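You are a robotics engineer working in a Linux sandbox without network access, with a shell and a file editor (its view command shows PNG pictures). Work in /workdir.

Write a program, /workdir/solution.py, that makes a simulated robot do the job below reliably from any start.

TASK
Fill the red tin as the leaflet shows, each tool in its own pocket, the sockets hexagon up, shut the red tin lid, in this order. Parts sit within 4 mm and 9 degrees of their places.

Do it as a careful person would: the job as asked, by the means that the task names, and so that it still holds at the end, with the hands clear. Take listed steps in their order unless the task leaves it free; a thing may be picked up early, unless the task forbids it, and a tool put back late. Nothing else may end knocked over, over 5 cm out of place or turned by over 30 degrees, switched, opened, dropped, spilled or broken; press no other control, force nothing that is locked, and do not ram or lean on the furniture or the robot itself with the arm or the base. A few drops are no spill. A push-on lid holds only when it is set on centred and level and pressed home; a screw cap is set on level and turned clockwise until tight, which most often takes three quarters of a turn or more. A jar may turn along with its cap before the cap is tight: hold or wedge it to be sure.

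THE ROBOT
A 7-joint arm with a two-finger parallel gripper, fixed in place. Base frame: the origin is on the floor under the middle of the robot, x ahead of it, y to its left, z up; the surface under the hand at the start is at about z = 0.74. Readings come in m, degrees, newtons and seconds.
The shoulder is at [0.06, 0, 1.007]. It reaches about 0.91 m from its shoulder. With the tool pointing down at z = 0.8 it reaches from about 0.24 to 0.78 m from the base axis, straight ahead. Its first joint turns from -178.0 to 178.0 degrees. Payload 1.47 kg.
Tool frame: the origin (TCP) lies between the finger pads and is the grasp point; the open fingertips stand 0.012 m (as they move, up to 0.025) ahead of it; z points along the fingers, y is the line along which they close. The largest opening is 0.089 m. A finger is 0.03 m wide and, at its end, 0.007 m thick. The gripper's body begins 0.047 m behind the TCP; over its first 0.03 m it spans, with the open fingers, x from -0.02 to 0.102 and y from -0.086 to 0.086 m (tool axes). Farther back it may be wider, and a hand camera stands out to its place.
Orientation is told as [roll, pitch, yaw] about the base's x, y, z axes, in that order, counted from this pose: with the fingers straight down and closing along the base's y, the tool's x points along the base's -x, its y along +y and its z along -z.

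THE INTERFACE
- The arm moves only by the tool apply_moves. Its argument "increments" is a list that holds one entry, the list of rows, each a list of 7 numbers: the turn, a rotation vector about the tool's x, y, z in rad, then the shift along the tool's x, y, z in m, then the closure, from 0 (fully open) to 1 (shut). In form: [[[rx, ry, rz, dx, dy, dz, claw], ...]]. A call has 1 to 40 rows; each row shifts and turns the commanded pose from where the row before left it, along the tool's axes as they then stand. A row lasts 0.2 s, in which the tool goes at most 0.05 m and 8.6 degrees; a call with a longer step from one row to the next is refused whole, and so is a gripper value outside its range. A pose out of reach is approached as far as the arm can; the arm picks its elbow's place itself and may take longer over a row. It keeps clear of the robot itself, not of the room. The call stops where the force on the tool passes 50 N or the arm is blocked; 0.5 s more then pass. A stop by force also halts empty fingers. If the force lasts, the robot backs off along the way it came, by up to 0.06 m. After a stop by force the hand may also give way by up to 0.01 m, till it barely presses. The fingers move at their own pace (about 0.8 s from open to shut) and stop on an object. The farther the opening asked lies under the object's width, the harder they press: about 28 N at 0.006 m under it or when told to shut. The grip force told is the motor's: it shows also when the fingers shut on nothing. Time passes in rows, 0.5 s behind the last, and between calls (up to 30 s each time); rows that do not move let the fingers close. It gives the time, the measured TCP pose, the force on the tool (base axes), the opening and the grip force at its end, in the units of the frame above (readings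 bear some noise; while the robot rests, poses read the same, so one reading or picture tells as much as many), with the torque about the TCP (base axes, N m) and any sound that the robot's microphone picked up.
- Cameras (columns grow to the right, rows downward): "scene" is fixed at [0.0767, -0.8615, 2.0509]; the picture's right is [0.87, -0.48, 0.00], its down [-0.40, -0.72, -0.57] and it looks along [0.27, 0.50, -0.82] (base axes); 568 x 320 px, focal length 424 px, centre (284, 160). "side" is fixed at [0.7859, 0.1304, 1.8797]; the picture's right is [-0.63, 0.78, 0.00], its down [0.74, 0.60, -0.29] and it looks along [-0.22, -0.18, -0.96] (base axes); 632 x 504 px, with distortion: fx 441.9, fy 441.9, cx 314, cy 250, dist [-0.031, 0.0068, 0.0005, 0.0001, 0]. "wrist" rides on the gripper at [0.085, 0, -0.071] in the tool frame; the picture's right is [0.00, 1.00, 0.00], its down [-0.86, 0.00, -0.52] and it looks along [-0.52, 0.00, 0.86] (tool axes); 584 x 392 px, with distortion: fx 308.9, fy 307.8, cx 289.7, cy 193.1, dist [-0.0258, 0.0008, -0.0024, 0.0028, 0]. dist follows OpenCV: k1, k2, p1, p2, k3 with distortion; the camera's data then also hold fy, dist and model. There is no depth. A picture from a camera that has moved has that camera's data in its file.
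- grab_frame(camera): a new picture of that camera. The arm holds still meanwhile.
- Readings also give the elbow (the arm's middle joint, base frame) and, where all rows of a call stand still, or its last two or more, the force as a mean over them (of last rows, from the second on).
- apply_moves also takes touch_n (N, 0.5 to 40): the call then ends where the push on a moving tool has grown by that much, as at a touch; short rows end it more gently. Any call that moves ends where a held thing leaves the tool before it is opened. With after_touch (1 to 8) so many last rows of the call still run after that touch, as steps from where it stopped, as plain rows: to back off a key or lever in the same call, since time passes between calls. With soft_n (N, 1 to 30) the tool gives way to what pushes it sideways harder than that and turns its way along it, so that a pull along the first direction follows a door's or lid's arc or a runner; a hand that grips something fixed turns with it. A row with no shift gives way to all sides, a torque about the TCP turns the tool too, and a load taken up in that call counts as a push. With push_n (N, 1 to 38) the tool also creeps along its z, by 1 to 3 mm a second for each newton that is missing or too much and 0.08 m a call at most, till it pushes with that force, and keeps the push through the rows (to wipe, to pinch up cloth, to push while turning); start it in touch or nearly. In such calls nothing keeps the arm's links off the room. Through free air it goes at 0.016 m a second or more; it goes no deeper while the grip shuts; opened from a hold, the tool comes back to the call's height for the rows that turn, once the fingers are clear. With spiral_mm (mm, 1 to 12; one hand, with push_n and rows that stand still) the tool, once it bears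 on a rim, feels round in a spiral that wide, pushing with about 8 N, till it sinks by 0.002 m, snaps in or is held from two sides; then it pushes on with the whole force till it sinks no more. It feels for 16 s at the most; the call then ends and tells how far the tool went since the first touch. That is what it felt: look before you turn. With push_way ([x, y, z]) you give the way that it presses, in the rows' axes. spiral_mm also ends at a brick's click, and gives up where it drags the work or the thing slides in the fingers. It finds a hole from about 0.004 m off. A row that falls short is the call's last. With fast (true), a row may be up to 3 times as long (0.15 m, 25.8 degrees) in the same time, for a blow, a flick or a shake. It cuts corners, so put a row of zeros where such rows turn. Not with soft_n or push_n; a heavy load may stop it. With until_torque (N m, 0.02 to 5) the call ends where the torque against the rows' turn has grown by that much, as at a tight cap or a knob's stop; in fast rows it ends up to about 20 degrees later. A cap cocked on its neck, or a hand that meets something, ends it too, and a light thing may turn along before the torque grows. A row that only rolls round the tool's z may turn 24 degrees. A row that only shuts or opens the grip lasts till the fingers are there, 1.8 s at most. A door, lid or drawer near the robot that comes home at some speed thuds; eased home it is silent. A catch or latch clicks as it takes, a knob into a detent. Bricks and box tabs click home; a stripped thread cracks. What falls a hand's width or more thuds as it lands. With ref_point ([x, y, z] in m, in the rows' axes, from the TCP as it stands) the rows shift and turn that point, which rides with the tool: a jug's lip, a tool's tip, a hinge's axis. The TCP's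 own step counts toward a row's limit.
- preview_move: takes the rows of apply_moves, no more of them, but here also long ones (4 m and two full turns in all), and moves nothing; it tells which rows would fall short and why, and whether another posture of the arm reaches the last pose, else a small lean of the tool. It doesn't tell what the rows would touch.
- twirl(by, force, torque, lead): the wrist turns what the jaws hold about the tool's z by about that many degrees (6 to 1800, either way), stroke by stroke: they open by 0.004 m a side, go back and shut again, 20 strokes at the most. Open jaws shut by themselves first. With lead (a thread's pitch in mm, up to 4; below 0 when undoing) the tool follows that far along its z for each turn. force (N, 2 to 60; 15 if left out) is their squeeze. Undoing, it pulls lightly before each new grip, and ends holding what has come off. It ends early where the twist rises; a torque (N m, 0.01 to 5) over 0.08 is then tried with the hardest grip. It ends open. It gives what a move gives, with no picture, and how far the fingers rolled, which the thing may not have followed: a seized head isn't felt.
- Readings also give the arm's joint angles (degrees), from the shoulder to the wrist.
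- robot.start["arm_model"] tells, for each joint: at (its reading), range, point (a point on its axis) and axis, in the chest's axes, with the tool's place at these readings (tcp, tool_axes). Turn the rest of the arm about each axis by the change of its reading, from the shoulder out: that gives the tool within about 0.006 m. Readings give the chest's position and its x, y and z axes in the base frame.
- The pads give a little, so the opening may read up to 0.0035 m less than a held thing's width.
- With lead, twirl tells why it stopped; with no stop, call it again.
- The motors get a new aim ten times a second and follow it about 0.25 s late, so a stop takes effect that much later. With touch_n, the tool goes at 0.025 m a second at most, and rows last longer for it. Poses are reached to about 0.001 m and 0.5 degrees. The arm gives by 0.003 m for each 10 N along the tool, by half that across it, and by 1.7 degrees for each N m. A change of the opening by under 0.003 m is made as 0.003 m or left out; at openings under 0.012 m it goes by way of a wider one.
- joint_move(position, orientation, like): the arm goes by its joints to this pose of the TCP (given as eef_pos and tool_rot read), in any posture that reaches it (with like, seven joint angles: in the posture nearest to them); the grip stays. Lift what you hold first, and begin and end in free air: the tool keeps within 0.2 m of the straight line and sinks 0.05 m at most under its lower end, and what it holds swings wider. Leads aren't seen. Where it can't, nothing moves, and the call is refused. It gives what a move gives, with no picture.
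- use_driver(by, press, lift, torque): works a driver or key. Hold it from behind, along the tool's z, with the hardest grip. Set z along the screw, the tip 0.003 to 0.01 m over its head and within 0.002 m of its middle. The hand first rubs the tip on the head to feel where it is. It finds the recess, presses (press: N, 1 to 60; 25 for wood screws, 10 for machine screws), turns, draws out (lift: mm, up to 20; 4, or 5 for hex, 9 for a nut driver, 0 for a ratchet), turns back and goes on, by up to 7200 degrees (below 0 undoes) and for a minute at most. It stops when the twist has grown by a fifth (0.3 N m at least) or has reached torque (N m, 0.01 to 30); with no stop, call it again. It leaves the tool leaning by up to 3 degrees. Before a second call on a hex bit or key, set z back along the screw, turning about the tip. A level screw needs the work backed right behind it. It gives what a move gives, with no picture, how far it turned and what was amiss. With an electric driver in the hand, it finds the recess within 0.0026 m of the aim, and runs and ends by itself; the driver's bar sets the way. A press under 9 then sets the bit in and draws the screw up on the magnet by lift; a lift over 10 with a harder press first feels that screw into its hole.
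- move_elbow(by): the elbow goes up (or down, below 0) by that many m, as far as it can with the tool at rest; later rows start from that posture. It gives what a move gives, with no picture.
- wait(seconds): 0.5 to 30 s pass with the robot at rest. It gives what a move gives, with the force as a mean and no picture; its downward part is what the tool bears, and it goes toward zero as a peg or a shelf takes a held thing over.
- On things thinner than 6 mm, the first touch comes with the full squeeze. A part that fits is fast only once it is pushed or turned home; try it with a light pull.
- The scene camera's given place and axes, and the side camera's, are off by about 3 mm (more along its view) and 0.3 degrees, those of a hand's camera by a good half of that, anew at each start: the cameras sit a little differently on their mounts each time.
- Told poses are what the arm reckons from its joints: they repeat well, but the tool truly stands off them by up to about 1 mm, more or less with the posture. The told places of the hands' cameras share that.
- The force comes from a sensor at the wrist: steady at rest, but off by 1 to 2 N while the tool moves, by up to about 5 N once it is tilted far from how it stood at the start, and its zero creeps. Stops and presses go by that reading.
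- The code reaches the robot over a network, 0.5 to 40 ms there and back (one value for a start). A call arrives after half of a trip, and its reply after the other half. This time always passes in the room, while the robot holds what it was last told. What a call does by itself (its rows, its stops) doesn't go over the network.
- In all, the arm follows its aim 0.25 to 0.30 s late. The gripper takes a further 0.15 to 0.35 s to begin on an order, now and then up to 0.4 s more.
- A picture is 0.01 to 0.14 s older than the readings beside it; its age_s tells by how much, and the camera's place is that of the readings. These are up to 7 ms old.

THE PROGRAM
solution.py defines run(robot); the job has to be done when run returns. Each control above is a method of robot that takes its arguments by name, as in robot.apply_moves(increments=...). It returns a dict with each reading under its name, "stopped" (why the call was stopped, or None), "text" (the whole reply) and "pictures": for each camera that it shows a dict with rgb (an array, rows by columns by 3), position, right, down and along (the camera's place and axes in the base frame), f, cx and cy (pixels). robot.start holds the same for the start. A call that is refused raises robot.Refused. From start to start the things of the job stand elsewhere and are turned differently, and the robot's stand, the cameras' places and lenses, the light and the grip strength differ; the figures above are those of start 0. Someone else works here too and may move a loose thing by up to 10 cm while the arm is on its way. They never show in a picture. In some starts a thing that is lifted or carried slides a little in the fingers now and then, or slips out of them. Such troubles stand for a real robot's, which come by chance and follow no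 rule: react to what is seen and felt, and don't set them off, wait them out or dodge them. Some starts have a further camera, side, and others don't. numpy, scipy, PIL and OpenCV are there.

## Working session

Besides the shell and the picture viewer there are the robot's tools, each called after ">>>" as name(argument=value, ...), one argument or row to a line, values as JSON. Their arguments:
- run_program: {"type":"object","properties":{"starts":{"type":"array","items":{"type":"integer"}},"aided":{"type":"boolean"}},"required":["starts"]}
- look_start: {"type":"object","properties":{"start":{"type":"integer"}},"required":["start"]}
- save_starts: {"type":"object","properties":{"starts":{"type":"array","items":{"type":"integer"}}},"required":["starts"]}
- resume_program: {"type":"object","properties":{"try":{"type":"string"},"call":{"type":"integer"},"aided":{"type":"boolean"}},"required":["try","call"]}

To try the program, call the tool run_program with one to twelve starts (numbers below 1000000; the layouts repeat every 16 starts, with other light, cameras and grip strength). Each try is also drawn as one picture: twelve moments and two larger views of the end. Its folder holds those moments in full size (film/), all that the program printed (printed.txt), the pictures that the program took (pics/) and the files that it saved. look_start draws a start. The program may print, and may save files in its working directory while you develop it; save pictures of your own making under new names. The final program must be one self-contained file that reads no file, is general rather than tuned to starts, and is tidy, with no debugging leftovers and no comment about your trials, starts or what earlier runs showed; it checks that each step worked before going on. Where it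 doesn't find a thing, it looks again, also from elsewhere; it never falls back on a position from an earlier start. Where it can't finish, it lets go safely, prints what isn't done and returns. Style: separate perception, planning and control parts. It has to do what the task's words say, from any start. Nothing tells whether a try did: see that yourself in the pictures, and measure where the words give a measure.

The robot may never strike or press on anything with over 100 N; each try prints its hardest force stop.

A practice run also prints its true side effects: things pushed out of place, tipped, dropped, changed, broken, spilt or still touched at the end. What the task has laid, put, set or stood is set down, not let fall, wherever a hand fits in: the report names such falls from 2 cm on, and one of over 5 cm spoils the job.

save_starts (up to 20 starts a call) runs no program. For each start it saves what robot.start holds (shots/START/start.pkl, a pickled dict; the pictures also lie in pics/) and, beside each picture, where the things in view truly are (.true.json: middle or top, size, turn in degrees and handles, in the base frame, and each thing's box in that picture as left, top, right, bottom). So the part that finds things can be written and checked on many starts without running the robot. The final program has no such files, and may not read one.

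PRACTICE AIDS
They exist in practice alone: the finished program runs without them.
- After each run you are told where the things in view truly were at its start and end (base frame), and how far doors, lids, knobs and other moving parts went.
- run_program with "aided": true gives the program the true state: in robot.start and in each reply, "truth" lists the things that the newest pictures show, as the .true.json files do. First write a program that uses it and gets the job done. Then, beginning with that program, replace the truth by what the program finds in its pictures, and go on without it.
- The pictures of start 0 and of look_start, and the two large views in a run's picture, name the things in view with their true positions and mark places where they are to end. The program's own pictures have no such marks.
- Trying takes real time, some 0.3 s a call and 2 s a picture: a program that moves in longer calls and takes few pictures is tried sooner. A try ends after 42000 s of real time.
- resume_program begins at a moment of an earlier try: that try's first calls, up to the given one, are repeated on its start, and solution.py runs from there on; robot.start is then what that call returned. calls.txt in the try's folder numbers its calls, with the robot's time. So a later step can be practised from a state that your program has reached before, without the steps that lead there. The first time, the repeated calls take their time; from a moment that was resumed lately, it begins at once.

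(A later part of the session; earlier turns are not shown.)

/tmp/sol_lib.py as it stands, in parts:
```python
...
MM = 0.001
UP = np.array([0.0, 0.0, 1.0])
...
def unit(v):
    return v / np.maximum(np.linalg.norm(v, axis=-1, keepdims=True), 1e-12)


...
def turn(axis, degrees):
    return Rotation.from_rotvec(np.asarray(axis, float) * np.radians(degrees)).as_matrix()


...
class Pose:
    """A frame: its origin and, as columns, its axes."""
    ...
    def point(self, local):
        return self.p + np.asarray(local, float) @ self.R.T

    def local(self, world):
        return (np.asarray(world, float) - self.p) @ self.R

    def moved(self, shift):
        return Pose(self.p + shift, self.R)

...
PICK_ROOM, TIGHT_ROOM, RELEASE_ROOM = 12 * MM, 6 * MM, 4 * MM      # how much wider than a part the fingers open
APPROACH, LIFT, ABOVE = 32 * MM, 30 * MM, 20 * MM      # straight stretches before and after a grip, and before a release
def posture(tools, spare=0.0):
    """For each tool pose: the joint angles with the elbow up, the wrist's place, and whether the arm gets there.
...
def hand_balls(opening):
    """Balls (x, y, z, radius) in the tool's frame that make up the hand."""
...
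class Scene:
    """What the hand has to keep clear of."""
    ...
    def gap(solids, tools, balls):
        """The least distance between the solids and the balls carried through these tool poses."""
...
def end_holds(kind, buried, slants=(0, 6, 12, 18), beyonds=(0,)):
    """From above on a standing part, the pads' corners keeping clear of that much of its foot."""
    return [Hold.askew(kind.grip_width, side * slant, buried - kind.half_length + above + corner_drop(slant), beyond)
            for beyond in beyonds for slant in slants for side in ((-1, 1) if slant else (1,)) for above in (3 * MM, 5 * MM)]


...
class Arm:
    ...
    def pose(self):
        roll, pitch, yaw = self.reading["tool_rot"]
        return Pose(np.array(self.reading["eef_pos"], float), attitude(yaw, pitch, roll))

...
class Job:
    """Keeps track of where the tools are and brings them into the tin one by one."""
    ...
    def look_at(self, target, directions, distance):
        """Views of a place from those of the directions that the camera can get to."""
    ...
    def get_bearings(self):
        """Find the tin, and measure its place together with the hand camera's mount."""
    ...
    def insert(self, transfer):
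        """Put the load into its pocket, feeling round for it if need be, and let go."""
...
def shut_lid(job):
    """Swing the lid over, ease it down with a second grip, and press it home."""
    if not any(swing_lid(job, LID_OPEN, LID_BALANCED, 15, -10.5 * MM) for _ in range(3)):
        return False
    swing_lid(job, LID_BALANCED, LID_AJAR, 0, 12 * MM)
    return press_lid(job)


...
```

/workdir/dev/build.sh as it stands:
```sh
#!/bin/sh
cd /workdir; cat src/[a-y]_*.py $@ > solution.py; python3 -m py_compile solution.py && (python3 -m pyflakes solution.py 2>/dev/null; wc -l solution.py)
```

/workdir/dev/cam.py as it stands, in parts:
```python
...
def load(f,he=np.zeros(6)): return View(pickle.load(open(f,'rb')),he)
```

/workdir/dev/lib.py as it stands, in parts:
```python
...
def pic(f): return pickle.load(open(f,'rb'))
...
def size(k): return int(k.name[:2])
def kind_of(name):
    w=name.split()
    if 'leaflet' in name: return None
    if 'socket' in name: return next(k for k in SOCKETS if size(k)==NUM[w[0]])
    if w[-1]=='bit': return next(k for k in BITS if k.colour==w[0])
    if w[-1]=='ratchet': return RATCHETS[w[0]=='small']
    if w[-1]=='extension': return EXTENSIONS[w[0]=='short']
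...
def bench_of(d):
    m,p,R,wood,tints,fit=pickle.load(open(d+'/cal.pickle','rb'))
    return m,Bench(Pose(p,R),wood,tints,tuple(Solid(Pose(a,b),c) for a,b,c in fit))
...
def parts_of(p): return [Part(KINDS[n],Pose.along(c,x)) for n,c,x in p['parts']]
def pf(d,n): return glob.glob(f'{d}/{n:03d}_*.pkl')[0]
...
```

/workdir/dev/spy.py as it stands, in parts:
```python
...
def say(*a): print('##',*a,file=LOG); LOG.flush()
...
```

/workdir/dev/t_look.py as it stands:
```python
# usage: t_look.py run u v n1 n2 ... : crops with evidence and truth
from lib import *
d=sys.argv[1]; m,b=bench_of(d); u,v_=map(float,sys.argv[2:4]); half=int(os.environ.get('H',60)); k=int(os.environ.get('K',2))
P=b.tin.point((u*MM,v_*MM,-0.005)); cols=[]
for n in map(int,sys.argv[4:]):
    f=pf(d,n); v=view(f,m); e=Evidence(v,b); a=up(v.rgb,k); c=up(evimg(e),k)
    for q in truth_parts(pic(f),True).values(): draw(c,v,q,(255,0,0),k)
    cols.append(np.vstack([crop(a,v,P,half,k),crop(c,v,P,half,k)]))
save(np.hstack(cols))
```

View /workdir/start0/pics/000_side.png

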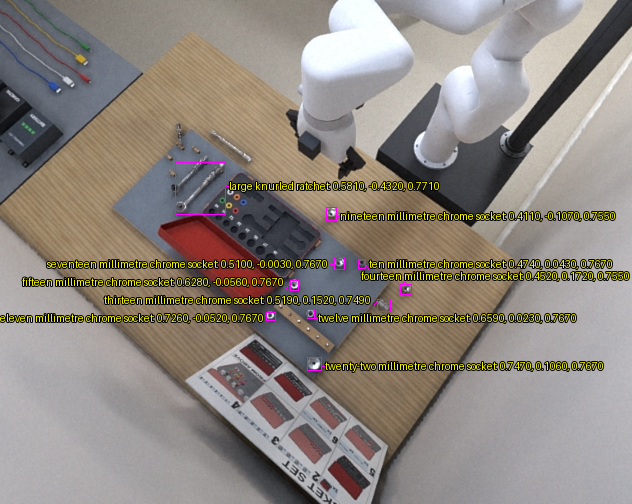

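```bash
cd /workdir && ls shots/4 shots/4/pics; python3 - <<'E'
import sys,json; sys.path.insert(0,'dev')
from lib import *
for k in range(16):
    T={}
    for f in glob.glob(f'shots/{k}/**/*.true.json',recursive=True):
        j=json.load(open(f)); j=j if isinstance(j,list) else j.get('things',j)
        for t in j: T[t['name']]=t
    if k==0: print([n for n in T])
    tin=[t for n,t in T.items() if n.endswith('tin') or 'foam' in n]
    lr=[t for n,t in T.items() if 'large' in n and 'ratchet' in n]
    c=np.array(lr[0]['centre'][:2])-(0.0255,-0.200) if lr else None
    s=''
    for n,t in T.items():
        q=kind_of(n)
        if q and q.family=='socket' and c is not None:
            uv=(np.array(t['centre'][:2])-c)*1e3; s+=' %d%s(%d,%d)'%(size(q),'L' if t['tilt']>45 else '',*uv)
    print(k,c,s)
E
```

```text
shots/4:
pics
start.pkl

shots/4/pics:
000_scene.json
000_scene.png
000_scene.true.json
000_side.json
000_side.png
000_side.true.json
000_wrist.json
000_wrist.png
000_wrist.true.json
['twenty-two millimetre chrome socket', 'nineteen millimetre chrome socket', 'seventeen millimetre chrome socket', 'fifteen millimetre chrome socket', 'fourteen millimetre chrome socket', 'thirteen millimetre chrome socket', 'twelve millimetre chrome socket', 'eleven millimetre chrome socket', 'ten millimetre chrome socket', 'red cross bit', 'yellow hex bit', 'green star bit', 'blue flat bit', 'orange square bit', 'white triangle bit', 'large knurled ratchet']
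0 [ 0.56 -0.23]  22(191,337) 19(-144,124) 17(-45,228) 15(72,176) 14(-103,403) 13L(-36,384) 12(103,255) 11(170,180) 10(-81,274)
1 [ 0.56 -0.13]  22(77,281) 19(-134,335) 17(-134,223) 15(168,205) 14L(-68,385) 13(3,267) 12(36,338) 11(40,191) 10(-68,289)
2 [ 0.61 -0.08]  22(25,287) 19(-80,206) 17(-14,211) 15(42,195) 14(-74,305) 13(-132,173) 12L(15,388) 11(98,178) 10(-113,395)
3 [ 0.56 -0.18]  22(191,270) 19L(-135,145) 17(-134,260) 15(82,212) 14(-47,278) 13(-31,179) 12(195,370) 11(103,164) 10(-73,392)
4 [ 0.61 -0.18]  22(176,268) 19L(-30,391) 17(-112,240) 15(170,170) 14(-106,408) 13(-130,325) 12(53,229) 11(10,178) 10(-96,305)
5 [ 0.56 -0.13]  22(191,247) 19(-127,224) 17(-147,168) 15(81,183) 14(-128,308) 13(-24,255) 12L(117,390) 11(34,168) 10(-56,267)
6 [ 0.56 -0.03]  22(192,317) 19(-22,264) 17(-135,200) 15(38,200) 14(-84,332) 13(-35,376) 12(102,233) 11(175,214) 10(-121,290)
7 [ 0.56 -0.08]  22(56,289) 19(-17,291) 17(-3,348) 15(193,164) 14(-109,364) 13(-121,50) 12(194,254) 11(27,177) 10(-71,381)
8 [ 0.58 -0.21]  22(71,325) 19(-160,-80) 17(-173,94) 15(37,188) 14(-90,365) 13(-138,-15) 12(152,215) 11(-1,162) 10(-82,246)
9 [ 0.56 -0.13]  22(170,379) 19(-21,276) 17(3,325) 15(70,171) 14(-97,381) 13(-144,239) 12(27,369) 11(105,216) 10(-92,418)
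10 [ 0.61 -0.13]  22(176,293) 19(-97,203) 17(3,325) 15(180,209) 14(-58,373) 13(-8,175) 12(101,297) 11(14,216) 10(-129,265)
11 [ 0.61 -0.13]  22(187,338) 19(-96,239) 17(3,325) 15(63,209) 14(-55,381) 13L(-7,392) 12(76,344) 11(198,184) 10(-73,296)
12 [ 0.55 -0.08]  22(185,359) 19(-115,222) 17(7,350) 15(77,220) 14(-126,348) 13(-134,295) 12(49,357) 11(16,227) 10(-109,402)
13 [ 0.56 -0.13]  22(103,232) 19(-149,233) 17(-16,322) 15(184,205) 14(-68,288) 13(-132,87) 12L(200,390) 11(3,209) 10(-122,334)
14 [ 0.56 -0.18]  22(94,258) 19(-132,157) 17(-96,231) 15(189,226) 14(-65,402) 13(-138,111) 12(189,296) 11(40,219) 10(-114,396)
15 [ 0.56 -0.08]  22(187,348) 19(-92,174) 17(-117,132) 15(44,192) 14(-78,401) 13(-119,230) 12(35,371) 11(201,174) 10(-64,341)
```

```bash
cd /workdir && cat > dev/t_why.py <<'E'
from lib import *
import collections
d='runs/015_start52'; m,b=bench_of(d); p=pic(pf(d,67)); parts=parts_of(p)
me=min(parts,key=lambda q:np.linalg.norm(b.tin.local(q.pose.p)[:2]-(.171,.171))); others=[q for q in parts if q is not me]
sc=Scene(b.tin,others,b.fittings); k=me.kind; print(k.name,b.tin.local(me.pose.p))
print([ (q.kind.name,(b.tin.local(q.pose.p)*1e3).round(),q.standing) for q in others if np.linalg.norm(q.pose.p-me.pose.p)<.1])
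print([((b.tin.local(f.frame.p)*1e3).round(),(f.half*1e3).round()) for f in b.fittings if np.linalg.norm(f.frame.p-me.pose.p)<.15])
for hold in end_holds(k,7*MM,(0,10,20,30,40),(0,))[::2]:
    s=''
    for spin in range(0,360,15):
        tool=me.pose@Pose(np.zeros(3),turn((1,0,0),spin))@hold.tool
        way=[tool]+[tool.moved(sh*APPROACH*back) for back in (-tool.z,UP) for sh in (.5,1)]
        B=hand_balls(hold.width+PICK_ROOM)
        s+=('r' if not posture(way)[2].all() else '.')+('t' if sc.gap(sc.things,way,B)<=0 else '.')+('L' if sc.gap(sc.tall,way,B)<=0 else '.')+' '
    print('%4d'%round(np.degrees(np.arcsin(hold.tool.R[0,0]))),s)
E
python3 dev/t_why.py
```

```text
15 mm socket [ 0.17  0.17 -0.  ]
[('red bit', array([137., 245.,  -0.]), np.True_), ('red bit', array([139., 184.,   0.]), np.False_), ('red bit', array([136., 216.,  -0.]), np.True_)]
[(array([137., 260., -11.]), array([92., 14.,  6.])), (array([ 54., 154., -10.]), array([10.,  3.,  8.]))]
   0 r.L rtL rtL rtL rtL rtL rtL rtL rtL rtL r.L r.L r.L rtL rtL rtL rtL rtL rtL rtL rtL rtL r.L r.L 
 -10 r.L rtL .tL .tL .tL .tL rtL rtL rtL r.L r.L r.L r.L r.L rtL rtL rtL rtL rt. .tL .tL .tL ..L r.L 
  10 r.L r.L rtL rtL rtL rtL rtL .tL .tL .tL ..L ..L ..L .tL .tL .tL .tL .tL rtL rtL rtL r.L r.L r.L 
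 -20 r.L rtL .tL .tL .tL .tL rtL r.L r.L r.L r.L r.L r.L r.L r.L rtL rt. rt. rt. .t. .tL .tL ..L r.L 
  20 r.L r.L r.L rtL rtL rtL rtL .tL .tL .tL ..L ..L ..L .tL .tL .tL .tL .tL rtL r.L r.L r.L r.L r.L 
 -30 r.L .tL .tL .tL .tL .tL r.L r.L r.L r.L r.L r.L r.L r.L r.L r.L r.L rt. rt. .t. .t. .tL ..L r.L 
  30 r.L r.L r.. r.L r.L rtL rtL .tL .tL .tL ..L r.L r.L .tL .tL .tL .tL .tL r.L r.L r.L r.L r.L r.L 
 -40 .tL rtL .tL .tL .tL .tL r.L r.L r.L r.L r.L r.L r.L r.L r.L r.L r.L rt. rt. .t. .t. .tL .tL .tL 
  40 r.L r.L r.L r.L r.L rtL rtL .tL .tL .tL ..L ..L r.L rtL .tL .tL .tL .tL r.L r.L r.L r.L r.L r.L 
```

```bash
cd /workdir && grep -E '^##|pic ' runs/015_start52/log.txt | sed 's/^## //; s/ mm socket/s/g; s/  */ /g; s/\[ /[/g' | awk '/ pic /{if($2=="pic"){printf "p%s ",$3; next}} {print}' | cut -c1-230 | sed -n '49,90p' | grep -v -e relocate -e 'lower short -' -e 'in_its_seat check'
```

```text
p76 confirm 11s [53.9 230.4 -2.3] ax [0.0, 0.0, 1.0] | true 12s e [0.5 0.4 0.5] yaw 79.0 tilt 0 15.4/0.1 
lower short 0.6 
plan_step SEAT 11s pick [105. 0. 0.] place [90. 0. 0.] w 17.1 o 29.1 goal [57.9 -100.1 3. ] 
p80 confirm 10s [10.8 178.3 -2.3] ax [0.0, 0.0, 1.0] | true 11s e [0.5 0.3 0.5] yaw -103.0 tilt 0 14.5/0.1 
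lower short 0.4 
plan_step SEAT 10s pick [-133. -20. -0.] place [-90. 0. 0.] w 16.3 o 28.3 goal [57.9 -126.4 3. ] 
p84 confirm 19s [-111.2 303.1 -11.9] ax [0.23, 0.25, 0.94] | true 10s e [-14.5 -2. -9.1] yaw 6.0 tilt 0 22.5/1.0 
SETBACK 10mmsocke the fingers met something on their way to the tool call 291 pic 84 ['pick_up', 'put_away', '_put2', 'fill']
p85 p86 p87 study 3 views red bit [-96.8 308.4 5.8] ax [-0.36, 0.52, -0.78] | true 10s e [-0.1 3.3 8.7] yaw 7.0 tilt 0 
p88 p89 p90 p91 p92 p93 p94 p95 p96 p97 p98 p99 p100 survey 13 loose, 12 missing, rough: large rat[25 -200]; small rat[13 -252]; long exte[-173 -252]; short ext[-71 -394]; red bit[137 335]; red bit[137 245]; red bit[137 275]; red 
p101 p102 p103 p104 p105 p106 p107 p108 p109 p110 p111 p112 p113 p114 survey 13 loose, 12 missing, rough: large rat[25 -200]; small rat[13 -252]; long exte[-173 -252]; short ext[-71 -394]; red bit[137 335]; red bit[137 245]; red b
p115 p116 p117 p118 p119 p120 p121 p122 p123 p124 p125 p126 p127 survey 13 loose, 12 missing, rough: large rat[25 -200]; small rat[13 -252]; long exte[-173 -252]; short ext[-71 -394]; red bit[137 335]; red bit[137 245]; red bit[13
p128 p129 p130 p131 p132 p133 p134 p135 p136 p137 p138 p139 survey 14 loose, 12 missing, rough: large rat[25 -200]; small rat[13 -252]; long exte[-173 -252]; short ext[-71 -394]; red bit[137 335]; red bit[137 245]; red bit[137 275
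p140 p141 p142 p143 study 4 views red bit [147.1 166.3 -14.1] ax [-0.98, -0.17, -0.0] | true blue bit e [10.7 -18.7 -13.3] yaw -90.0 tilt 0 
p144 p145 p146 p147 study 4 views red bit [143.5 181.8 0.1] ax [0.9, -0.42, 0.14] | true blue bit e [7.2 -3.2 0.9] yaw -90.0 tilt 0 
p148 p149 p150 study 3 views red bit [137.1 215.1 -0.3] ax [0.0, 0.0, 1.0] | true red bit e [0.7 0.1 0.5] yaw -90.0 tilt 0 
p151 p152 p153 study 3 views red bit [136.9 245. -0.3] ax [0.0, 0.0, 1.0] | true green bit e [0.5 0. 0.5] yaw -90.0 tilt 0 
p154 p155 p156 study 3 views red bit [137.1 275.1 -0.3] ax [0.0, 0.0, 1.0] | true orange bit e [0.7 0.1 0.5] yaw -90.0 tilt 0 
p157 p158 p159 study 3 views red bit [-100.2 302.6 -2.3] ax [0.0, 0.0, 1.0] | true 10s e [-3.6 -2.5 0.5] yaw 7.0 tilt 0 
p160 p161 p162 study 3 views red bit [137.2 305.3 -0.3] ax [0.0, 0.0, 1.0] | true white bit e [0.8 0.3 0.5] yaw -90.0 tilt 0 
p163 p164 p165 study 3 views red bit [137.1 335.2 -0.3] ax [0.0, 0.0, 1.0] | true yellow bit e [0.8 0.2 0.5] yaw -90.0 tilt 0 
plan_step SEAT red bit pick [-180. 0. 0.] place [-180. 0. 0.] w 6.8 o 18.8 goal [16. -78. 5.] 
p166 confirm red bit [137.1 215.1 -0.3] ax [0.0, 0.0, 1.0] | true red bit e [0.7 0.1 0.5] yaw -90.0 tilt 0 
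plan_step SEAT yellow bit pick [90. 0. 0.] place [90. 0. 0.] w 6.8 o 18.8 goal [16. -102. 5.] 
p170 confirm red bit [137.1 335.2 -0.3] ax [0.0, 0.0, 1.0] | true yellow bit e [0.8 0.2 0.5] yaw -90.0 tilt 0 
plan_step SEAT green bit pick [-90. 0. 0.] place [-90. 0. 0.] w 6.8 o 18.8 goal [16. -126. 5.] 
p174 confirm red bit [136.9 245. -0.3] ax [0.0, 0.0, 1.0] | true green bit e [0.5 0. 0.5] yaw -90.0 tilt 0 
plan_step NOPLAN red bit [147.1 166.3 -14.1] ax [-0.98, -0.17, -0.0] | true blue bit e [10.7 -18.7 -13.3] yaw -90.0 tilt 0 
plan_step SEAT orange bit pick [-180. 0. 0.] place [-180. 0. 0.] w 6.8 o 18.8 goal [-16. -102. 5.] 
```

```bash
cd /workdir && H=65 python3 dev/t_look.py runs/015_start52 142 178 140 141 142 143 145
```

```text
(no output)
```

View /tmp/o.png

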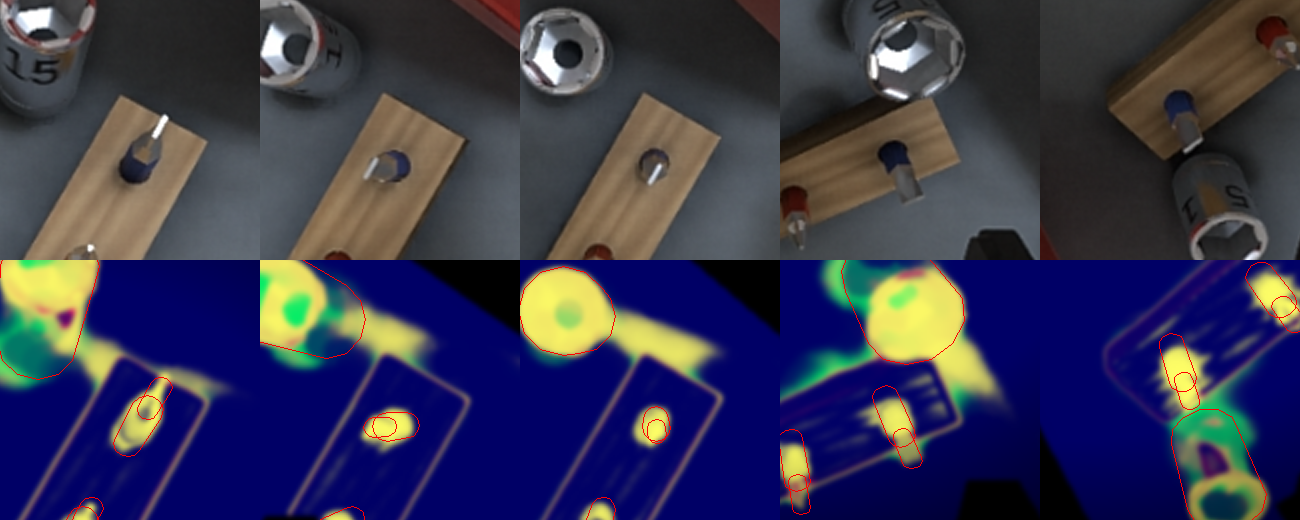

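```bash
cd /workdir && cat dev/t_close.py dev/t_det.py; for d in runs/01[2345]*; do echo $d $(ls $d | sed 's/.*_//' | sort | uniq -c | tr -s ' \n' ' '); done; ls runs/014_start44 | sed -n 18,40p | tr '\n' ' '
```

```text
from lib import *
import collections
C=[];R=collections.defaultdict(list)
for d in sorted(glob.glob('runs/01[234]*')):
    m,tin=cal(d); vs=[view(f,m) for f in sorted(glob.glob(d+'/*_survey.pkl'))[:8]]; wood=wood_tone(vs,tin)
    fit=find_fittings([Evidence(v,tin,wood) for v in vs],tin)
    for k in BITS:
        fs=sorted(glob.glob(f'{d}/*{short(k)}_look.pkl'))
        groups=[]
        for f in fs:
            n=int(os.path.basename(f)[:3])
            if groups and groups[-1][-1][0]==n-1: groups[-1].append((n,f))
            else: groups.append([(n,f)])
        for g in groups:
            tp=truth_parts(pic(g[-1][1])); t=tp[k]
            if k.family=='socket' and t.pose.x[2]>0.98: continue
            if np.linalg.norm(truth_parts(pic(g[0][1]))[k].pose.p-t.pose.p)>0.003: continue
            ev=[Evidence(view(f,m),tin,wood,fit) for n,f in g]
            win=tin.local(t.pose.p)[:2,None]+np.array([-.015,.015])
            found=find_parts(ev,tin,win,[k],[p for p in tp.values() if p is not t],fit)
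            if not found: print(d[-2:],k.name,'NONE',len(g)); continue
            mt=found[0]; mt=fit_part([e.without([p for p in tp.values() if p is not t]) for e in ev],tin,mt.part,1.5*MM)
            p=mt.part; e=(t.pose.local(p.pose.p) if not t.standing else p.pose.p-t.pose.p)*1e3; ax=t.pose.R.T@p.pose.x
            tq=[v for n,v in pic(g[-1][1])['truth'].items() if kind_of(n) is k][0]
            if k.family=='bit' and t.standing and p.standing: R['bit'].append([*e,mt.quality,mt.score]); C.append((d[-2:],k.colour,[e.view for e in ev],p)); continue
            print(d[-2:],k.name,len(g),'as',p.kind.name[:5],'e',e.round(1),'yaw %.1f pitch %.1f'%(np.degrees(np.arctan2(ax[1],ax[0])),np.degrees(np.arcsin(p.pose.x[2]))),'tilt',tq['tilt'],'w %.1f'%(tin.local(t.pose.p)[2]*1e3),'q %.2f'%mt.quality)
b=np.array(R['bit']); print(len(b),b.mean(0),b.std(0),b.min(0),b.max(0))

def shank(views,p):
    out=[]
    for v in views:
        to=p.pose.local(v.camera.p)*(0,1,1); to=unit(to); side=np.cross(to,(1,0,0))
        pts=[(a*MM,0,0)+3.2*MM*(np.cos(b)*to+np.sin(b)*side) for a in np.linspace(-2.5,2.5,5) for b in (-.5,-.25,0,.25,.5)]
        out.append(v.at(v.tone,p.pose.point(pts)))
    return np.median(np.concatenate(out),0)
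for run in sorted({c[0] for c in C}):
    d=glob.glob('runs/01[234]*'+run)[0]; m,tin=cal(d); vs=[view(f,m) for f in sorted(glob.glob(d+'/*_cal.pkl'))[:3]]
    ring={c:np.median(np.concatenate([v.at(v.tone,tin.point(mk+6*MM*circle(16))) for v in vs]),0) for c,mk in zip(RING_TABLE,RING_MARKS)}
    print(run,'bit ',' '.join(c[1][:3]+str(shank(c[2],c[3])-ring['white']) for c in C if c[0]==run))
    print(run,'ring',' '.join(c[:3]+str(r-ring['white']) for c,r in ring.items()))
from lib import *
def report(found,truth,tin,verbose=False):
    used=set(); lines=[]; errs=[]
    for k,t in truth.items():
        c=[m for m in found if np.linalg.norm((m.part.pose.p-t.pose.p)[:2])<0.012 and m.part.kind.family==k.family and (k.upright or m.part.kind is k) and m.part.standing==t.standing]
        if not c:
            lines.append(f'   MISS {k.name} {tin.local(t.pose.p)*1e3} {t.standing}')
            continue
        m=c[0]; used.add(m); e=(m.part.pose.p-t.pose.p)*1e3; a=angle_between(m.part.pose.x,t.pose.x)
        if k.family=='socket': a=min(a,180-a)
        errs.append(m.quality)
        if verbose or np.abs(e).max()>2.5 or a>6 or m.quality<0.62: lines.append(f'   {k.name} as {m.part.kind.name} e{e} ang {a:.0f} q{m.quality:.2f} n{m.views:.1f} s{m.score:.0f}')
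    for m in found:
        if m not in used: lines.append(f'   FALSE {m.part.kind.name} st={m.part.standing} {tin.local(m.part.pose.p)*1e3} q{m.quality:.2f} n{m.views:.1f} s{m.score:.0f}')
    return lines
if __name__=='__main__':
  for d in sys.argv[1:]:
    m,tin=cal(d); fs=sorted(glob.glob(d+'/*_survey.pkl')+glob.glob(d+'/*_cal.pkl'))
    t0=time.time(); vs=[view(f,m) for f in fs]; wood=wood_tone(vs,tin); ev=[Evidence(v,tin,wood) for v in vs]; t1=time.time()
    fit=find_fittings(ev,tin); ev=[Evidence(v,tin,wood,fit) for v in vs]; found=find_parts(ev,tin,WORK_AREA,LEAFLET_ORDER,[],fit)
    print(d,len(fit),'fittings',len(found),'found; %.1f + %.1f s'%(t1-t0,time.time()-t1))
    print('\n'.join(report(found,truth_parts(pic(fs[-1])),tin)))
runs/012_start40 1 cal.pickle 5 cal.pkl 1 calls.txt 14 done.pkl 1 film 1 film.png 14 grip.pkl 14 hover.pkl 1 log.txt 28 look.pkl 1 lost.pkl 1 over.pkl 1 pics 1 printed.txt 14 seat.pkl 1 solution.py 8 survey.pkl
runs/012_start41 1 cal.pickle 5 cal.pkl 1 calls.txt 16 done.pkl 1 film 1 film.png 16 grip.pkl 17 hover.pkl 1 log.txt 39 look.pkl 1 lost.pkl 1 over.pkl 1 pics 1 printed.txt 16 seat.pkl 1 solution.py 8 survey.pkl
runs/013_start42 1 cal.pickle 5 cal.pkl 1 calls.txt 18 done.pkl 1 film 1 film.png 18 grip.pkl 18 hover.pkl 1 log.txt 48 look.pkl 4 lost.pkl 1 over.pkl 1 pics 1 printed.txt 18 seat.pkl 1 solution.py 8 survey.pkl
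runs/013_start43 1 cal.pickle 5 cal.pkl 1 calls.txt 16 done.pkl 1 film 1 film.png 16 grip.pkl 16 hover.pkl 1 log.txt 44 look.pkl 1 over.pkl 1 pics 1 printed.txt 16 seat.pkl 1 solution.py 8 survey.pkl
runs/014_start44 1 cal.pickle 5 cal.pkl 1 calls.txt 17 done.pkl 1 film 1 film.png 18 grip.pkl 18 hover.pkl 1 log.txt 50 look.pkl 2 lost.pkl 1 over.pkl 1 pics 1 printed.txt 17 seat.pkl 1 solution.py 8 survey.pkl
runs/014_start45 1 cal.pickle 5 cal.pkl 1 calls.txt 15 done.pkl 1 film 1 film.png 18 grip.pkl 18 hover.pkl 1 log.txt 60 look.pkl 6 lost.pkl 1 over.pkl 1 pics 1 printed.txt 15 seat.pkl 1 solution.py 8 survey.pkl
runs/014_start46 1 cal.pickle 5 cal.pkl 1 calls.txt 18 done.pkl 1 film 1 film.png 18 grip.pkl 18 hover.pkl 1 log.txt 46 look.pkl 1 over.pkl 1 pics 1 printed.txt 18 seat.pkl 1 solution.py 8 survey.pkl
runs/014_start47 1 cal.pickle 5 cal.pkl 1 calls.txt 19 done.pkl 1 film 1 film.png 19 grip.pkl 20 hover.pkl 1 log.txt 48 look.pkl 1 over.pkl 1 pics 1 printed.txt 19 seat.pkl 1 solution.py 8 survey.pkl
runs/014_start48 1 cal.pickle 5 cal.pkl 1 calls.txt 16 done.pkl 1 film 1 film.png 16 grip.pkl 16 hover.pkl 1 log.txt 46 look.pkl 4 lost.pkl 1 over.pkl 1 pics 1 printed.txt 16 seat.pkl 1 solution.py 8 survey.pkl
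runs/014_start49 1 cal.pickle 5 cal.pkl 1 calls.txt 16 done.pkl 1 film 1 film.png 17 grip.pkl 17 hover.pkl 1 log.txt 52 look.pkl 2 lost.pkl 1 over.pkl 1 pics 1 printed.txt 16 seat.pkl 1 solution.py 8 survey.pkl
runs/014_start50 1 cal.pickle 5 cal.pkl 1 calls.txt 18 done.pkl 1 film 1 film.png 18 grip.pkl 19 hover.pkl 1 log.txt 50 look.pkl 1 over.pkl 1 pics 1 printed.txt 18 seat.pkl 1 solution.py 8 survey.pkl
runs/014_start51 1 cal.pickle 5 cal.pkl 1 calls.txt 17 done.pkl 1 film 1 film.png 18 grip.pkl 18 hover.pkl 1 log.txt 52 look.pkl 2 lost.pkl 1 over.pkl 1 pics 1 printed.txt 17 seat.pkl 1 solution.py 8 survey.pkl
runs/015_start52 1 cal.pickle 1 calls.txt 96 checkseat.pkl 8 checktin.pkl 1 film 1 film.png 6 getbearings.pkl 40 insert.pkl 1 log.txt 44 pickup.pkl 1 pics 1 printed.txt 1 solution.py 199 study.pkl 416 survey.pkl
runs/015_start53 1 cal.pickle 1 calls.txt 88 checkseat.pkl 8 checktin.pkl 1 film 1 film.png 6 getbearings.pkl 42 insert.pkl 1 log.txt 45 pickup.pkl 1 pics 1 printed.txt 1 solution.py 167 study.pkl 350 survey.pkl
018_22mmsocke_grip.pkl 019_22mmsocke_seat.pkl 020_22mmsocke_done.pkl 021_19mmsocke_look.pkl 022_19mmsocke_look.pkl 023_19mmsocke_look.pkl 024_19mmsocke_look.pkl 025_17mmsocke_look.pkl 026_17mmsocke_look.pkl 027_17mmsocke_hover.pkl 028_17mmsocke_grip.pkl 029_17mmsocke_seat.pkl 030_17mmsocke_done.pkl 031_15mmsocke_look.pkl 032_15mmsocke_look.pkl 033_15mmsocke_hover.pkl 034_15mmsocke_grip.pkl 035_15mmsocke_seat.pkl 036_15mmsocke_done.pkl 037_14mmsocke_look.pkl 038_14mmsocke_look.pkl 039_14mmsocke_hover.pkl 040_14mmsocke_grip.pkl 
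```

```bash
cd /workdir && cat > dev/lidtest.py <<'E'

def _run(robot):
    job=Job(robot); job.get_bearings()
    say('RESULT',shut_lid(job))
    for d in ((-0.9,0.1,0.6),(-0.1,0.9,0.6)):
        job.look_at(job.tin.point((0,0,0.03)),[job.tin.R@unit(np.array(d))],0.28)
E
dev/build.sh dev/spy.py dev/lidtest.py
```

```text
1915 solution.py
```

>>> run_program(
  starts=[54,58],
  aided=true,
)

```text
start 54: the program ran to its end; ended at 109 s after 52 calls; force stops 0; side effects: none; picture: runs/016_start54/film.png
truly, at the start (base frame, m): twenty-two millimetre chrome socket middle [0.748, 0.286, 0.767], turned 51.0 degrees; nineteen millimetre chrome socket middle [0.533, 0.232, 0.767], turned -72.0 degrees; seventeen millimetre chrome socket middle [0.42, 0.168, 0.755], turned -32.0 degrees; fifteen millimetre chrome socket middle [0.594, 0.168, 0.767], turned -82.0 degrees; fourteen millimetre chrome socket middle [0.471, 0.301, 0.767], turned 33.0 degrees; thirteen millimetre chrome socket middle [0.52, 0.344, 0.755], turned -50.0 degrees; twelve millimetre chrome socket middle [0.658, 0.201, 0.767], turned 88.0 degrees; eleven millimetre chrome socket middle [0.731, 0.182, 0.767], turned 117.0 degrees; ten millimetre chrome socket middle [0.434, 0.258, 0.755], turned 83.0 degrees; red cross bit middle [0.692, 0.183, 0.769], turned -90.0 degrees; yellow hex bit middle [0.692, 0.303, 0.769], turned -90.0 degrees; green star bit middle [0.692, 0.213, 0.769], turned -90.0 degrees; blue flat bit middle [0.692, 0.153, 0.769], turned -90.0 degrees; orange square bit middle [0.692, 0.243, 0.769], turned -90.0 degrees; white triangle bit middle [0.692, 0.273, 0.769], turned -90.0 degrees; large knurled ratchet middle [0.581, -0.232, 0.771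], turned 0.0 degrees
truly, at the end (base frame, m): twenty-two millimetre chrome socket middle [0.748, 0.286, 0.767], turned 51.0 degrees; nineteen millimetre chrome socket middle [0.533, 0.232, 0.767], turned -72.0 degrees; seventeen millimetre chrome socket middle [0.42, 0.168, 0.755], turned -32.0 degrees; fifteen millimetre chrome socket middle [0.594, 0.168, 0.767], turned -82.0 degrees; fourteen millimetre chrome socket middle [0.471, 0.301, 0.767], turned 33.0 degrees; thirteen millimetre chrome socket middle [0.52, 0.344, 0.755], turned -50.0 degrees; twelve millimetre chrome socket middle [0.658, 0.201, 0.767], turned 88.0 degrees; eleven millimetre chrome socket middle [0.731, 0.182, 0.767], turned 117.0 degrees; ten millimetre chrome socket middle [0.434, 0.258, 0.755], turned 83.0 degrees; blue flat bit middle [0.692, 0.153, 0.769], turned -90.0 degrees; large knurled ratchet middle [0.581, -0.232, 0.771], turned 0.0 degrees; small knurled ratchet middle [0.569, -0.284, 0.772], turned 0.0 degrees; long chrome extension middle [0.567, -0.326, 0.765], turned 0.0 degrees; short chrome extension middle [0.403, -0.336, 0.747], turned -107.0 degrees; red tin lid middle [0.553, -0.032, 0.791], turned to -0.0 degrees (shut 0.0, open 130.0); red tin middle [0.553, -0.032, 0.762], turned -90.0 degrees
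truly, parts that move: red tin lid turns from 0 (shut) to 130 (open) degrees: 130 at the start, -0 to 130 on the way, -0 at the end

start 58: the program crashed; ended at 39 s after 21 calls; force stops 0; side effects: none; picture: runs/016_start58/film.png
truly, at the start (base frame, m): twenty-two millimetre chrome socket middle [0.782, 0.161, 0.767], turned 140.0 degrees; nineteen millimetre chrome socket middle [0.508, 0.071, 0.767], turned 72.0 degrees; seventeen millimetre chrome socket middle [0.609, 0.193, 0.767], turned -90.0 degrees; fifteen millimetre chrome socket middle [0.786, 0.077, 0.767], turned -44.0 degrees; fourteen millimetre chrome socket middle [0.547, 0.241, 0.755], turned 107.0 degrees; thirteen millimetre chrome socket middle [0.597, 0.043, 0.767], turned 118.0 degrees; twelve millimetre chrome socket middle [0.707, 0.165, 0.767], turned 88.0 degrees; eleven millimetre chrome socket middle [0.62, 0.084, 0.767], turned 5.0 degrees; ten millimetre chrome socket middle [0.476, 0.133, 0.755], turned -29.0 degrees; blue flat bit middle [0.742, 0.053, 0.769], turned -90.0 degrees; large knurled ratchet middle [0.63, -0.332, 0.771], turned 0.0 degrees; small knurled ratchet middle [0.619, -0.384, 0.772], turned 0.0 degrees; long chrome extension middle [0.617, -0.427, 0.765], turned 0.0 degrees; short chrome extension middle [0.597, -0.539, 0.747], turned -22.0 degrees; red tin lid middle [0.753, -0.132, 0.822], turned to 130.0 degrees (shut 0.0, open 130.0); red tin middle [0.605, -0.132, 0.762], turned -90.0 degrees
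truly, at the end (base frame, m): twenty-two millimetre chrome socket middle [0.782, 0.161, 0.767], turned 140.0 degrees; nineteen millimetre chrome socket middle [0.508, 0.071, 0.767], turned 72.0 degrees; seventeen millimetre chrome socket middle [0.609, 0.193, 0.767], turned -90.0 degrees; fifteen millimetre chrome socket middle [0.786, 0.077, 0.767], turned -44.0 degrees; fourteen millimetre chrome socket middle [0.547, 0.241, 0.755], turned 107.0 degrees; thirteen millimetre chrome socket middle [0.597, 0.043, 0.767], turned 118.0 degrees; twelve millimetre chrome socket middle [0.707, 0.165, 0.767], turned 88.0 degrees; eleven millimetre chrome socket middle [0.62, 0.084, 0.767], turned 5.0 degrees; ten millimetre chrome socket middle [0.476, 0.133, 0.755], turned -29.0 degrees; red cross bit middle [0.742, 0.083, 0.769], turned -90.0 degrees; yellow hex bit middle [0.742, 0.203, 0.769], turned -90.0 degrees; green star bit middle [0.742, 0.113, 0.769], turned -90.0 degrees; blue flat bit middle [0.742, 0.053, 0.769], turned -90.0 degrees; orange square bit middle [0.742, 0.143, 0.769], turned -90.0 degrees; white triangle bit middle [0.742, 0.173, 0.769], turned -90.0 degrees; large knurled ratchet middle [0.631, -0.332, 0.771], turned 0.0 degrees
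truly, parts that move: red tin lid turns from 0 (shut) to 130 (open) degrees: 130 at the start, 130 to 130 on the way, 130 at the end
Traceback (most recent call last):
  File "solution.py", line 1909, in run
    SPY[0]=Spy(robot); _run(SPY[0]); say('END',SPY[0].calls,'calls',SPY[0].n,'pics',SPY[0].last['time'],'s')
                       ~~~~^^^^^^^^
  File "solution.py", line 1913, in _run
    say('RESULT',shut_lid(job))
                 ~~~~~~~~^^^^^
  File "solution.py", line 1816, in shut_lid
    if not any(swing_lid(job, LID_OPEN, LID_BALANCED, 15, -10.5 * MM) for _ in range(3)):
           ~~~^^^^^^^^^^^^^^^^^^^^^^^^^^^^^^^^^^^^^^^^^^^^^^^^^^^^^^^^^^^^^^^^^^^^^^^^^^
  File "solution.py", line 1816, in <genexpr>
    if not any(swing_lid(job, LID_OPEN, LID_BALANCED, 15, -10.5 * MM) for _ in range(3)):
               ~~~~~~~~~^^^^^^^^^^^^^^^^^^^^^^^^^^^^^^^^^^^^^^^^^^^^^
  File "solution.py", line 1882, in outer
    t=_time.process_time(); r=inner(*a,**k); line=report(r,*a)
                              ~~~~~^^^^^^^^
  File "solution.py", line 1787, in swing_lid
    job.go(at(start, 0.04), Scene(job.tin, job.parts(), lid_angle=start), TAB_WIDTH + 10 * MM)
    ~~~~~~^^^^^^^^^^^^^^^^^^^^^^^^^^^^^^^^^^^^^^^^^^^^^^^^^^^^^^^^^^^^^^^^^^^^^^^^^^^^^^^^^^^^
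  File "solution.py", line 1531, in go
    raise Setback("there is no clear way for the arm")
<run_path>.Setback: there is no clear way for the arm
```

```bash
cd /workdir && sed -n '20,70p' runs/016_start54/log.txt | cut -c1-230; grep -n -A32 'def shut\|lid' dev/exp3.py | head -50
```

```text
19 apply 6  t 34.2 [0.5543, -0.0765, 0.8332] [-0.1, 0.0, -90.1] F [0.2, -0.1, 0.2] w 0.0 22.7 [-18, 16, 9, 120, -4, 44, -96]  
## feel_foam 0.7687306184391236 
## calibrate mount [-1.3 -1.1  1.7  0.7  5.4  0.2] tin [554.9 -31.6 768.7] misfit 0.09 
20 apply 1  t 35.8 [0.5543, -0.0765, 0.8331] [-0.1, 0.0, -90.1] F [0.1, -0.1, 0.1] w 0.0 22.8 [-18, 16, 9, 120, -4, 44, -96]  
21 apply 1  t 37.1 [0.5543, -0.0764, 0.8331] [-0.1, 0.0, -90.1] F [0.3, 0.0, 0.1] w 0.0445 0.1 [-18, 16, 9, 120, -4, 44, -96]  
22 apply 31  t 44.0 [0.7781, -0.0316, 0.9507] [-0.1, 15.2, 179.9] F [-0.3, 0.4, 0.3] w 0.0445 0.0 [-6, 41, 5, 66, -3, 58, -1]  
23 apply 11 {'touch_n': 4} t 46.8 [0.7522, -0.0315, 0.9204] [-0.1, 15.2, 179.9] F [0.4, 0.0, 0.6] w 0.0445 0.0 [-7, 36, 5, 80, -3, 50, -1]  
24 apply 1  t 48.5 [0.7522, -0.0317, 0.9195] [-0.1, 15.2, 179.9] F [0.1, -0.3, 0.3] w 0.0339 27.9 [-7, 36, 5, 80, -3, 49, -1]  
25 apply 21 {'soft_n': 5} t 53.3 [0.6165, -0.0315, 0.9585] [0.6, 16.1, 179.4] F [0.8, -1.3, -1.6] w 0.0339 27.8 [-9, 6, 6, 116, -1, 42, -2]  
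26 apply 1  t 54.5 [0.6166, -0.0312, 0.9598] [1.0, 15.8, 179.5] F [-0.3, 0.1, -0.1] w 0.0435 0.0 [-8, 7, 6, 116, -1, 42, -2]  
27 apply 6  t 56.3 [0.6102, -0.031, 0.9987] [1.0, 15.8, 179.5] F [-0.1, 0.0, 0.1] w 0.0435 0.0 [-8, 3, 6, 113, -1, 48, -2]  
## swing_lid True 
28 apply 5  t 58.0 [0.5928, -0.0317, 0.9987] [0.1, -0.2, 179.9] F [0.1, 0.1, -0.1] w 0.0435 0.0 [-8, 12, 5, 98, -1, 71, -2]  
29 apply 11 {'touch_n': 4} t 60.8 [0.5991, -0.0317, 0.9584] [0.1, -0.3, 179.9] F [-0.2, 0.0, -0.4] w 0.0435 0.0 [-8, 14, 5, 101, -2, 66, -2]  
30 apply 1  t 62.5 [0.5992, -0.0316, 0.9585] [0.0, -0.2, 179.9] F [0.1, 0.7, -0.3] w 0.0339 27.7 [-8, 14, 5, 101, -2, 66, -2]  
31 apply 30 {'soft_n': 5} t 69.1 [0.4585, -0.0321, 0.8158] [-0.3, 0.3, -179.7] F [3.3, 1.0, -0.4] w 0.0339 27.9 [-9, 2, 4, 143, 0, 35, -5]  
32 apply 1  t 70.3 [0.4569, -0.0322, 0.8157] [-0.3, 0.3, -179.7] F [-0.4, -0.4, -0.2] w 0.0435 0.1 [-9, 2, 4, 143, 0, 35, -5]  {'heard': 'click'}
33 apply 6  t 72.1 [0.4177, -0.0322, 0.8193] [-0.3, 0.3, -179.7] F [0.0, 0.0, -0.3] w 0.0435 0.1 [-9, -6, 4, 151, 1, 34, -6]  
## swing_lid True 
34 apply 4  t 73.5 [0.4174, -0.033, 0.8688] [-0.3, 0.3, -179.7] F [0.2, -0.3, -0.3] w 0.0435 0.0 [-9, -13, 4, 148, 2, 44, -7]  
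35 apply 1  t 75.1 [0.4174, -0.033, 0.8687] [-0.3, 0.3, -179.7] F [-0.1, -0.1, -0.5] w 0.0 22.9 [-9, -13, 4, 148, 2, 44, -7]  
36 apply 5  t 76.7 [0.4957, -0.0311, 0.878] [-0.3, 0.3, -179.7] F [-0.3, -0.2, 0.1] w 0.0 23.2 [-8, 0, 4, 132, 0, 47, -5]  
37 apply 29 {'touch_n': 12} t 82.0 [0.4959, -0.0308, 0.8201] [-0.3, 0.2, -179.7] F [-0.4, 0.1, 0.8] w 0.0 21.9 [-8, 7, 4, 135, 0, 37, -4] stopped in row 23: the force on the tool changed by as much as was ask {'stopped in row 23':
38 apply 3  t 83.2 [0.4958, -0.0308, 0.8297] [-0.3, 0.3, -179.7] F [0.1, -0.1, -0.3] w 0.0 22.5 [-8, 6, 4, 135, 0, 39, -4]  
39 apply 12 {'touch_n': 2} t 85.6 [0.4953, -0.0319, 0.8201] [-0.2, 0.2, -179.8] F [-0.1, -0.2, -0.1] w 0.0 21.9 [-8, 7, 4, 135, 0, 37, -4] stopped in row 9: the force on the tool changed by as much as was aske {'stopped in row 9':
40 apply 10 {'touch_n': 24} t 87.3 [0.4954, -0.0318, 0.82] [-0.2, 0.0, -179.8] F [-0.8, 0.3, 1.0] w 0.0 22.0 [-8, 8, 4, 135, -1, 38, -4] stopped in row 6: the force on the tool changed by as much as was aske {'stopped in row 6': "
41 apply 3  t 88.5 [0.4957, -0.0319, 0.8295] [-0.2, 0.0, -179.8] F [0.1, 0.0, -0.4] w 0.0 22.7 [-8, 6, 4, 134, 0, 39, -4]  
42 apply 12 {'touch_n': 2} t 90.8 [0.4955, -0.0319, 0.8203] [0.2, -0.3, -179.8] F [-0.6, 0.3, 0.8] w 0.0 22.3 [-8, 8, 4, 135, -1, 38, -3] stopped in row 9: the force on the tool changed by as much as was aske {'stopped in row 9': 
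43 apply 10 {'touch_n': 38} t 93.0 [0.4968, -0.032, 0.8202] [-0.1, 0.0, 179.8] F [0.0, -0.1, 1.1] w 0.0 22.2 [-8, 8, 4, 135, -1, 38, -4] stopped in row 8: the force on the tool changed by as much as was aske {'stopped in row 8': "
44 apply 3  t 94.2 [0.4963, -0.0317, 0.8288] [-0.1, 0.0, 179.8] F [-0.3, 0.2, -0.3] w 0.0 22.6 [-8, 6, 4, 134, 0, 39, -4]  
45 apply 12 {'touch_n': 2} t 96.5 [0.4962, -0.0317, 0.8201] [-0.1, 0.0, 179.8] F [-0.3, 0.5, 0.8] w 0.0 21.8 [-8, 8, 4, 135, -1, 38, -4] stopped in row 9: the force on the tool changed by as much as was aske {'stopped in row 9': "
46 apply 11  t 99.3 [0.4956, -0.0314, 0.9201] [-0.1, 0.1, 179.8] F [0.2, 0.4, -0.4] w 0.0 22.7 [-8, -3, 4, 128, 0, 54, -4]  
## press_lid False 
## RESULT False
47 apply 1  t 100.1 [0.4955, -0.0314, 0.9199] [-0.1, 0.0, 179.8] F [0.3, 0.2, -0.4] w 0.0 22.2 [-8, -3, 4, 129, 0, 54, -4]  
48 apply 1  t 102.0 [0.4955, -0.0314, 0.9199] [-0.1, 0.0, 179.8] F [0.1, 0.4, -0.3] w 0.0888 0.0 [-8, -3, 4, 129, 0, 54, -4]  
49 apply 22  t 107.0 [0.4839, -0.0777, 0.9743] [0.1, -0.3, -44.8] F [-0.1, -0.2, 0.1] w 0.0888 0.0 [-4, -8, -6, 124, -1, 63, -145]  
50 pic 7 none_other
51 apply 7  t 109.0 [0.5614, 0.0181, 0.9741] [-0.3, -0.2, -74.7] F [0.1, 0.0, -0.3] w 0.0888 0.1 [2, 6, 1, 108, 0, 66, -103]  
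52 pic 8 none_other
## END 52 calls 8 pics 109.0 s
```

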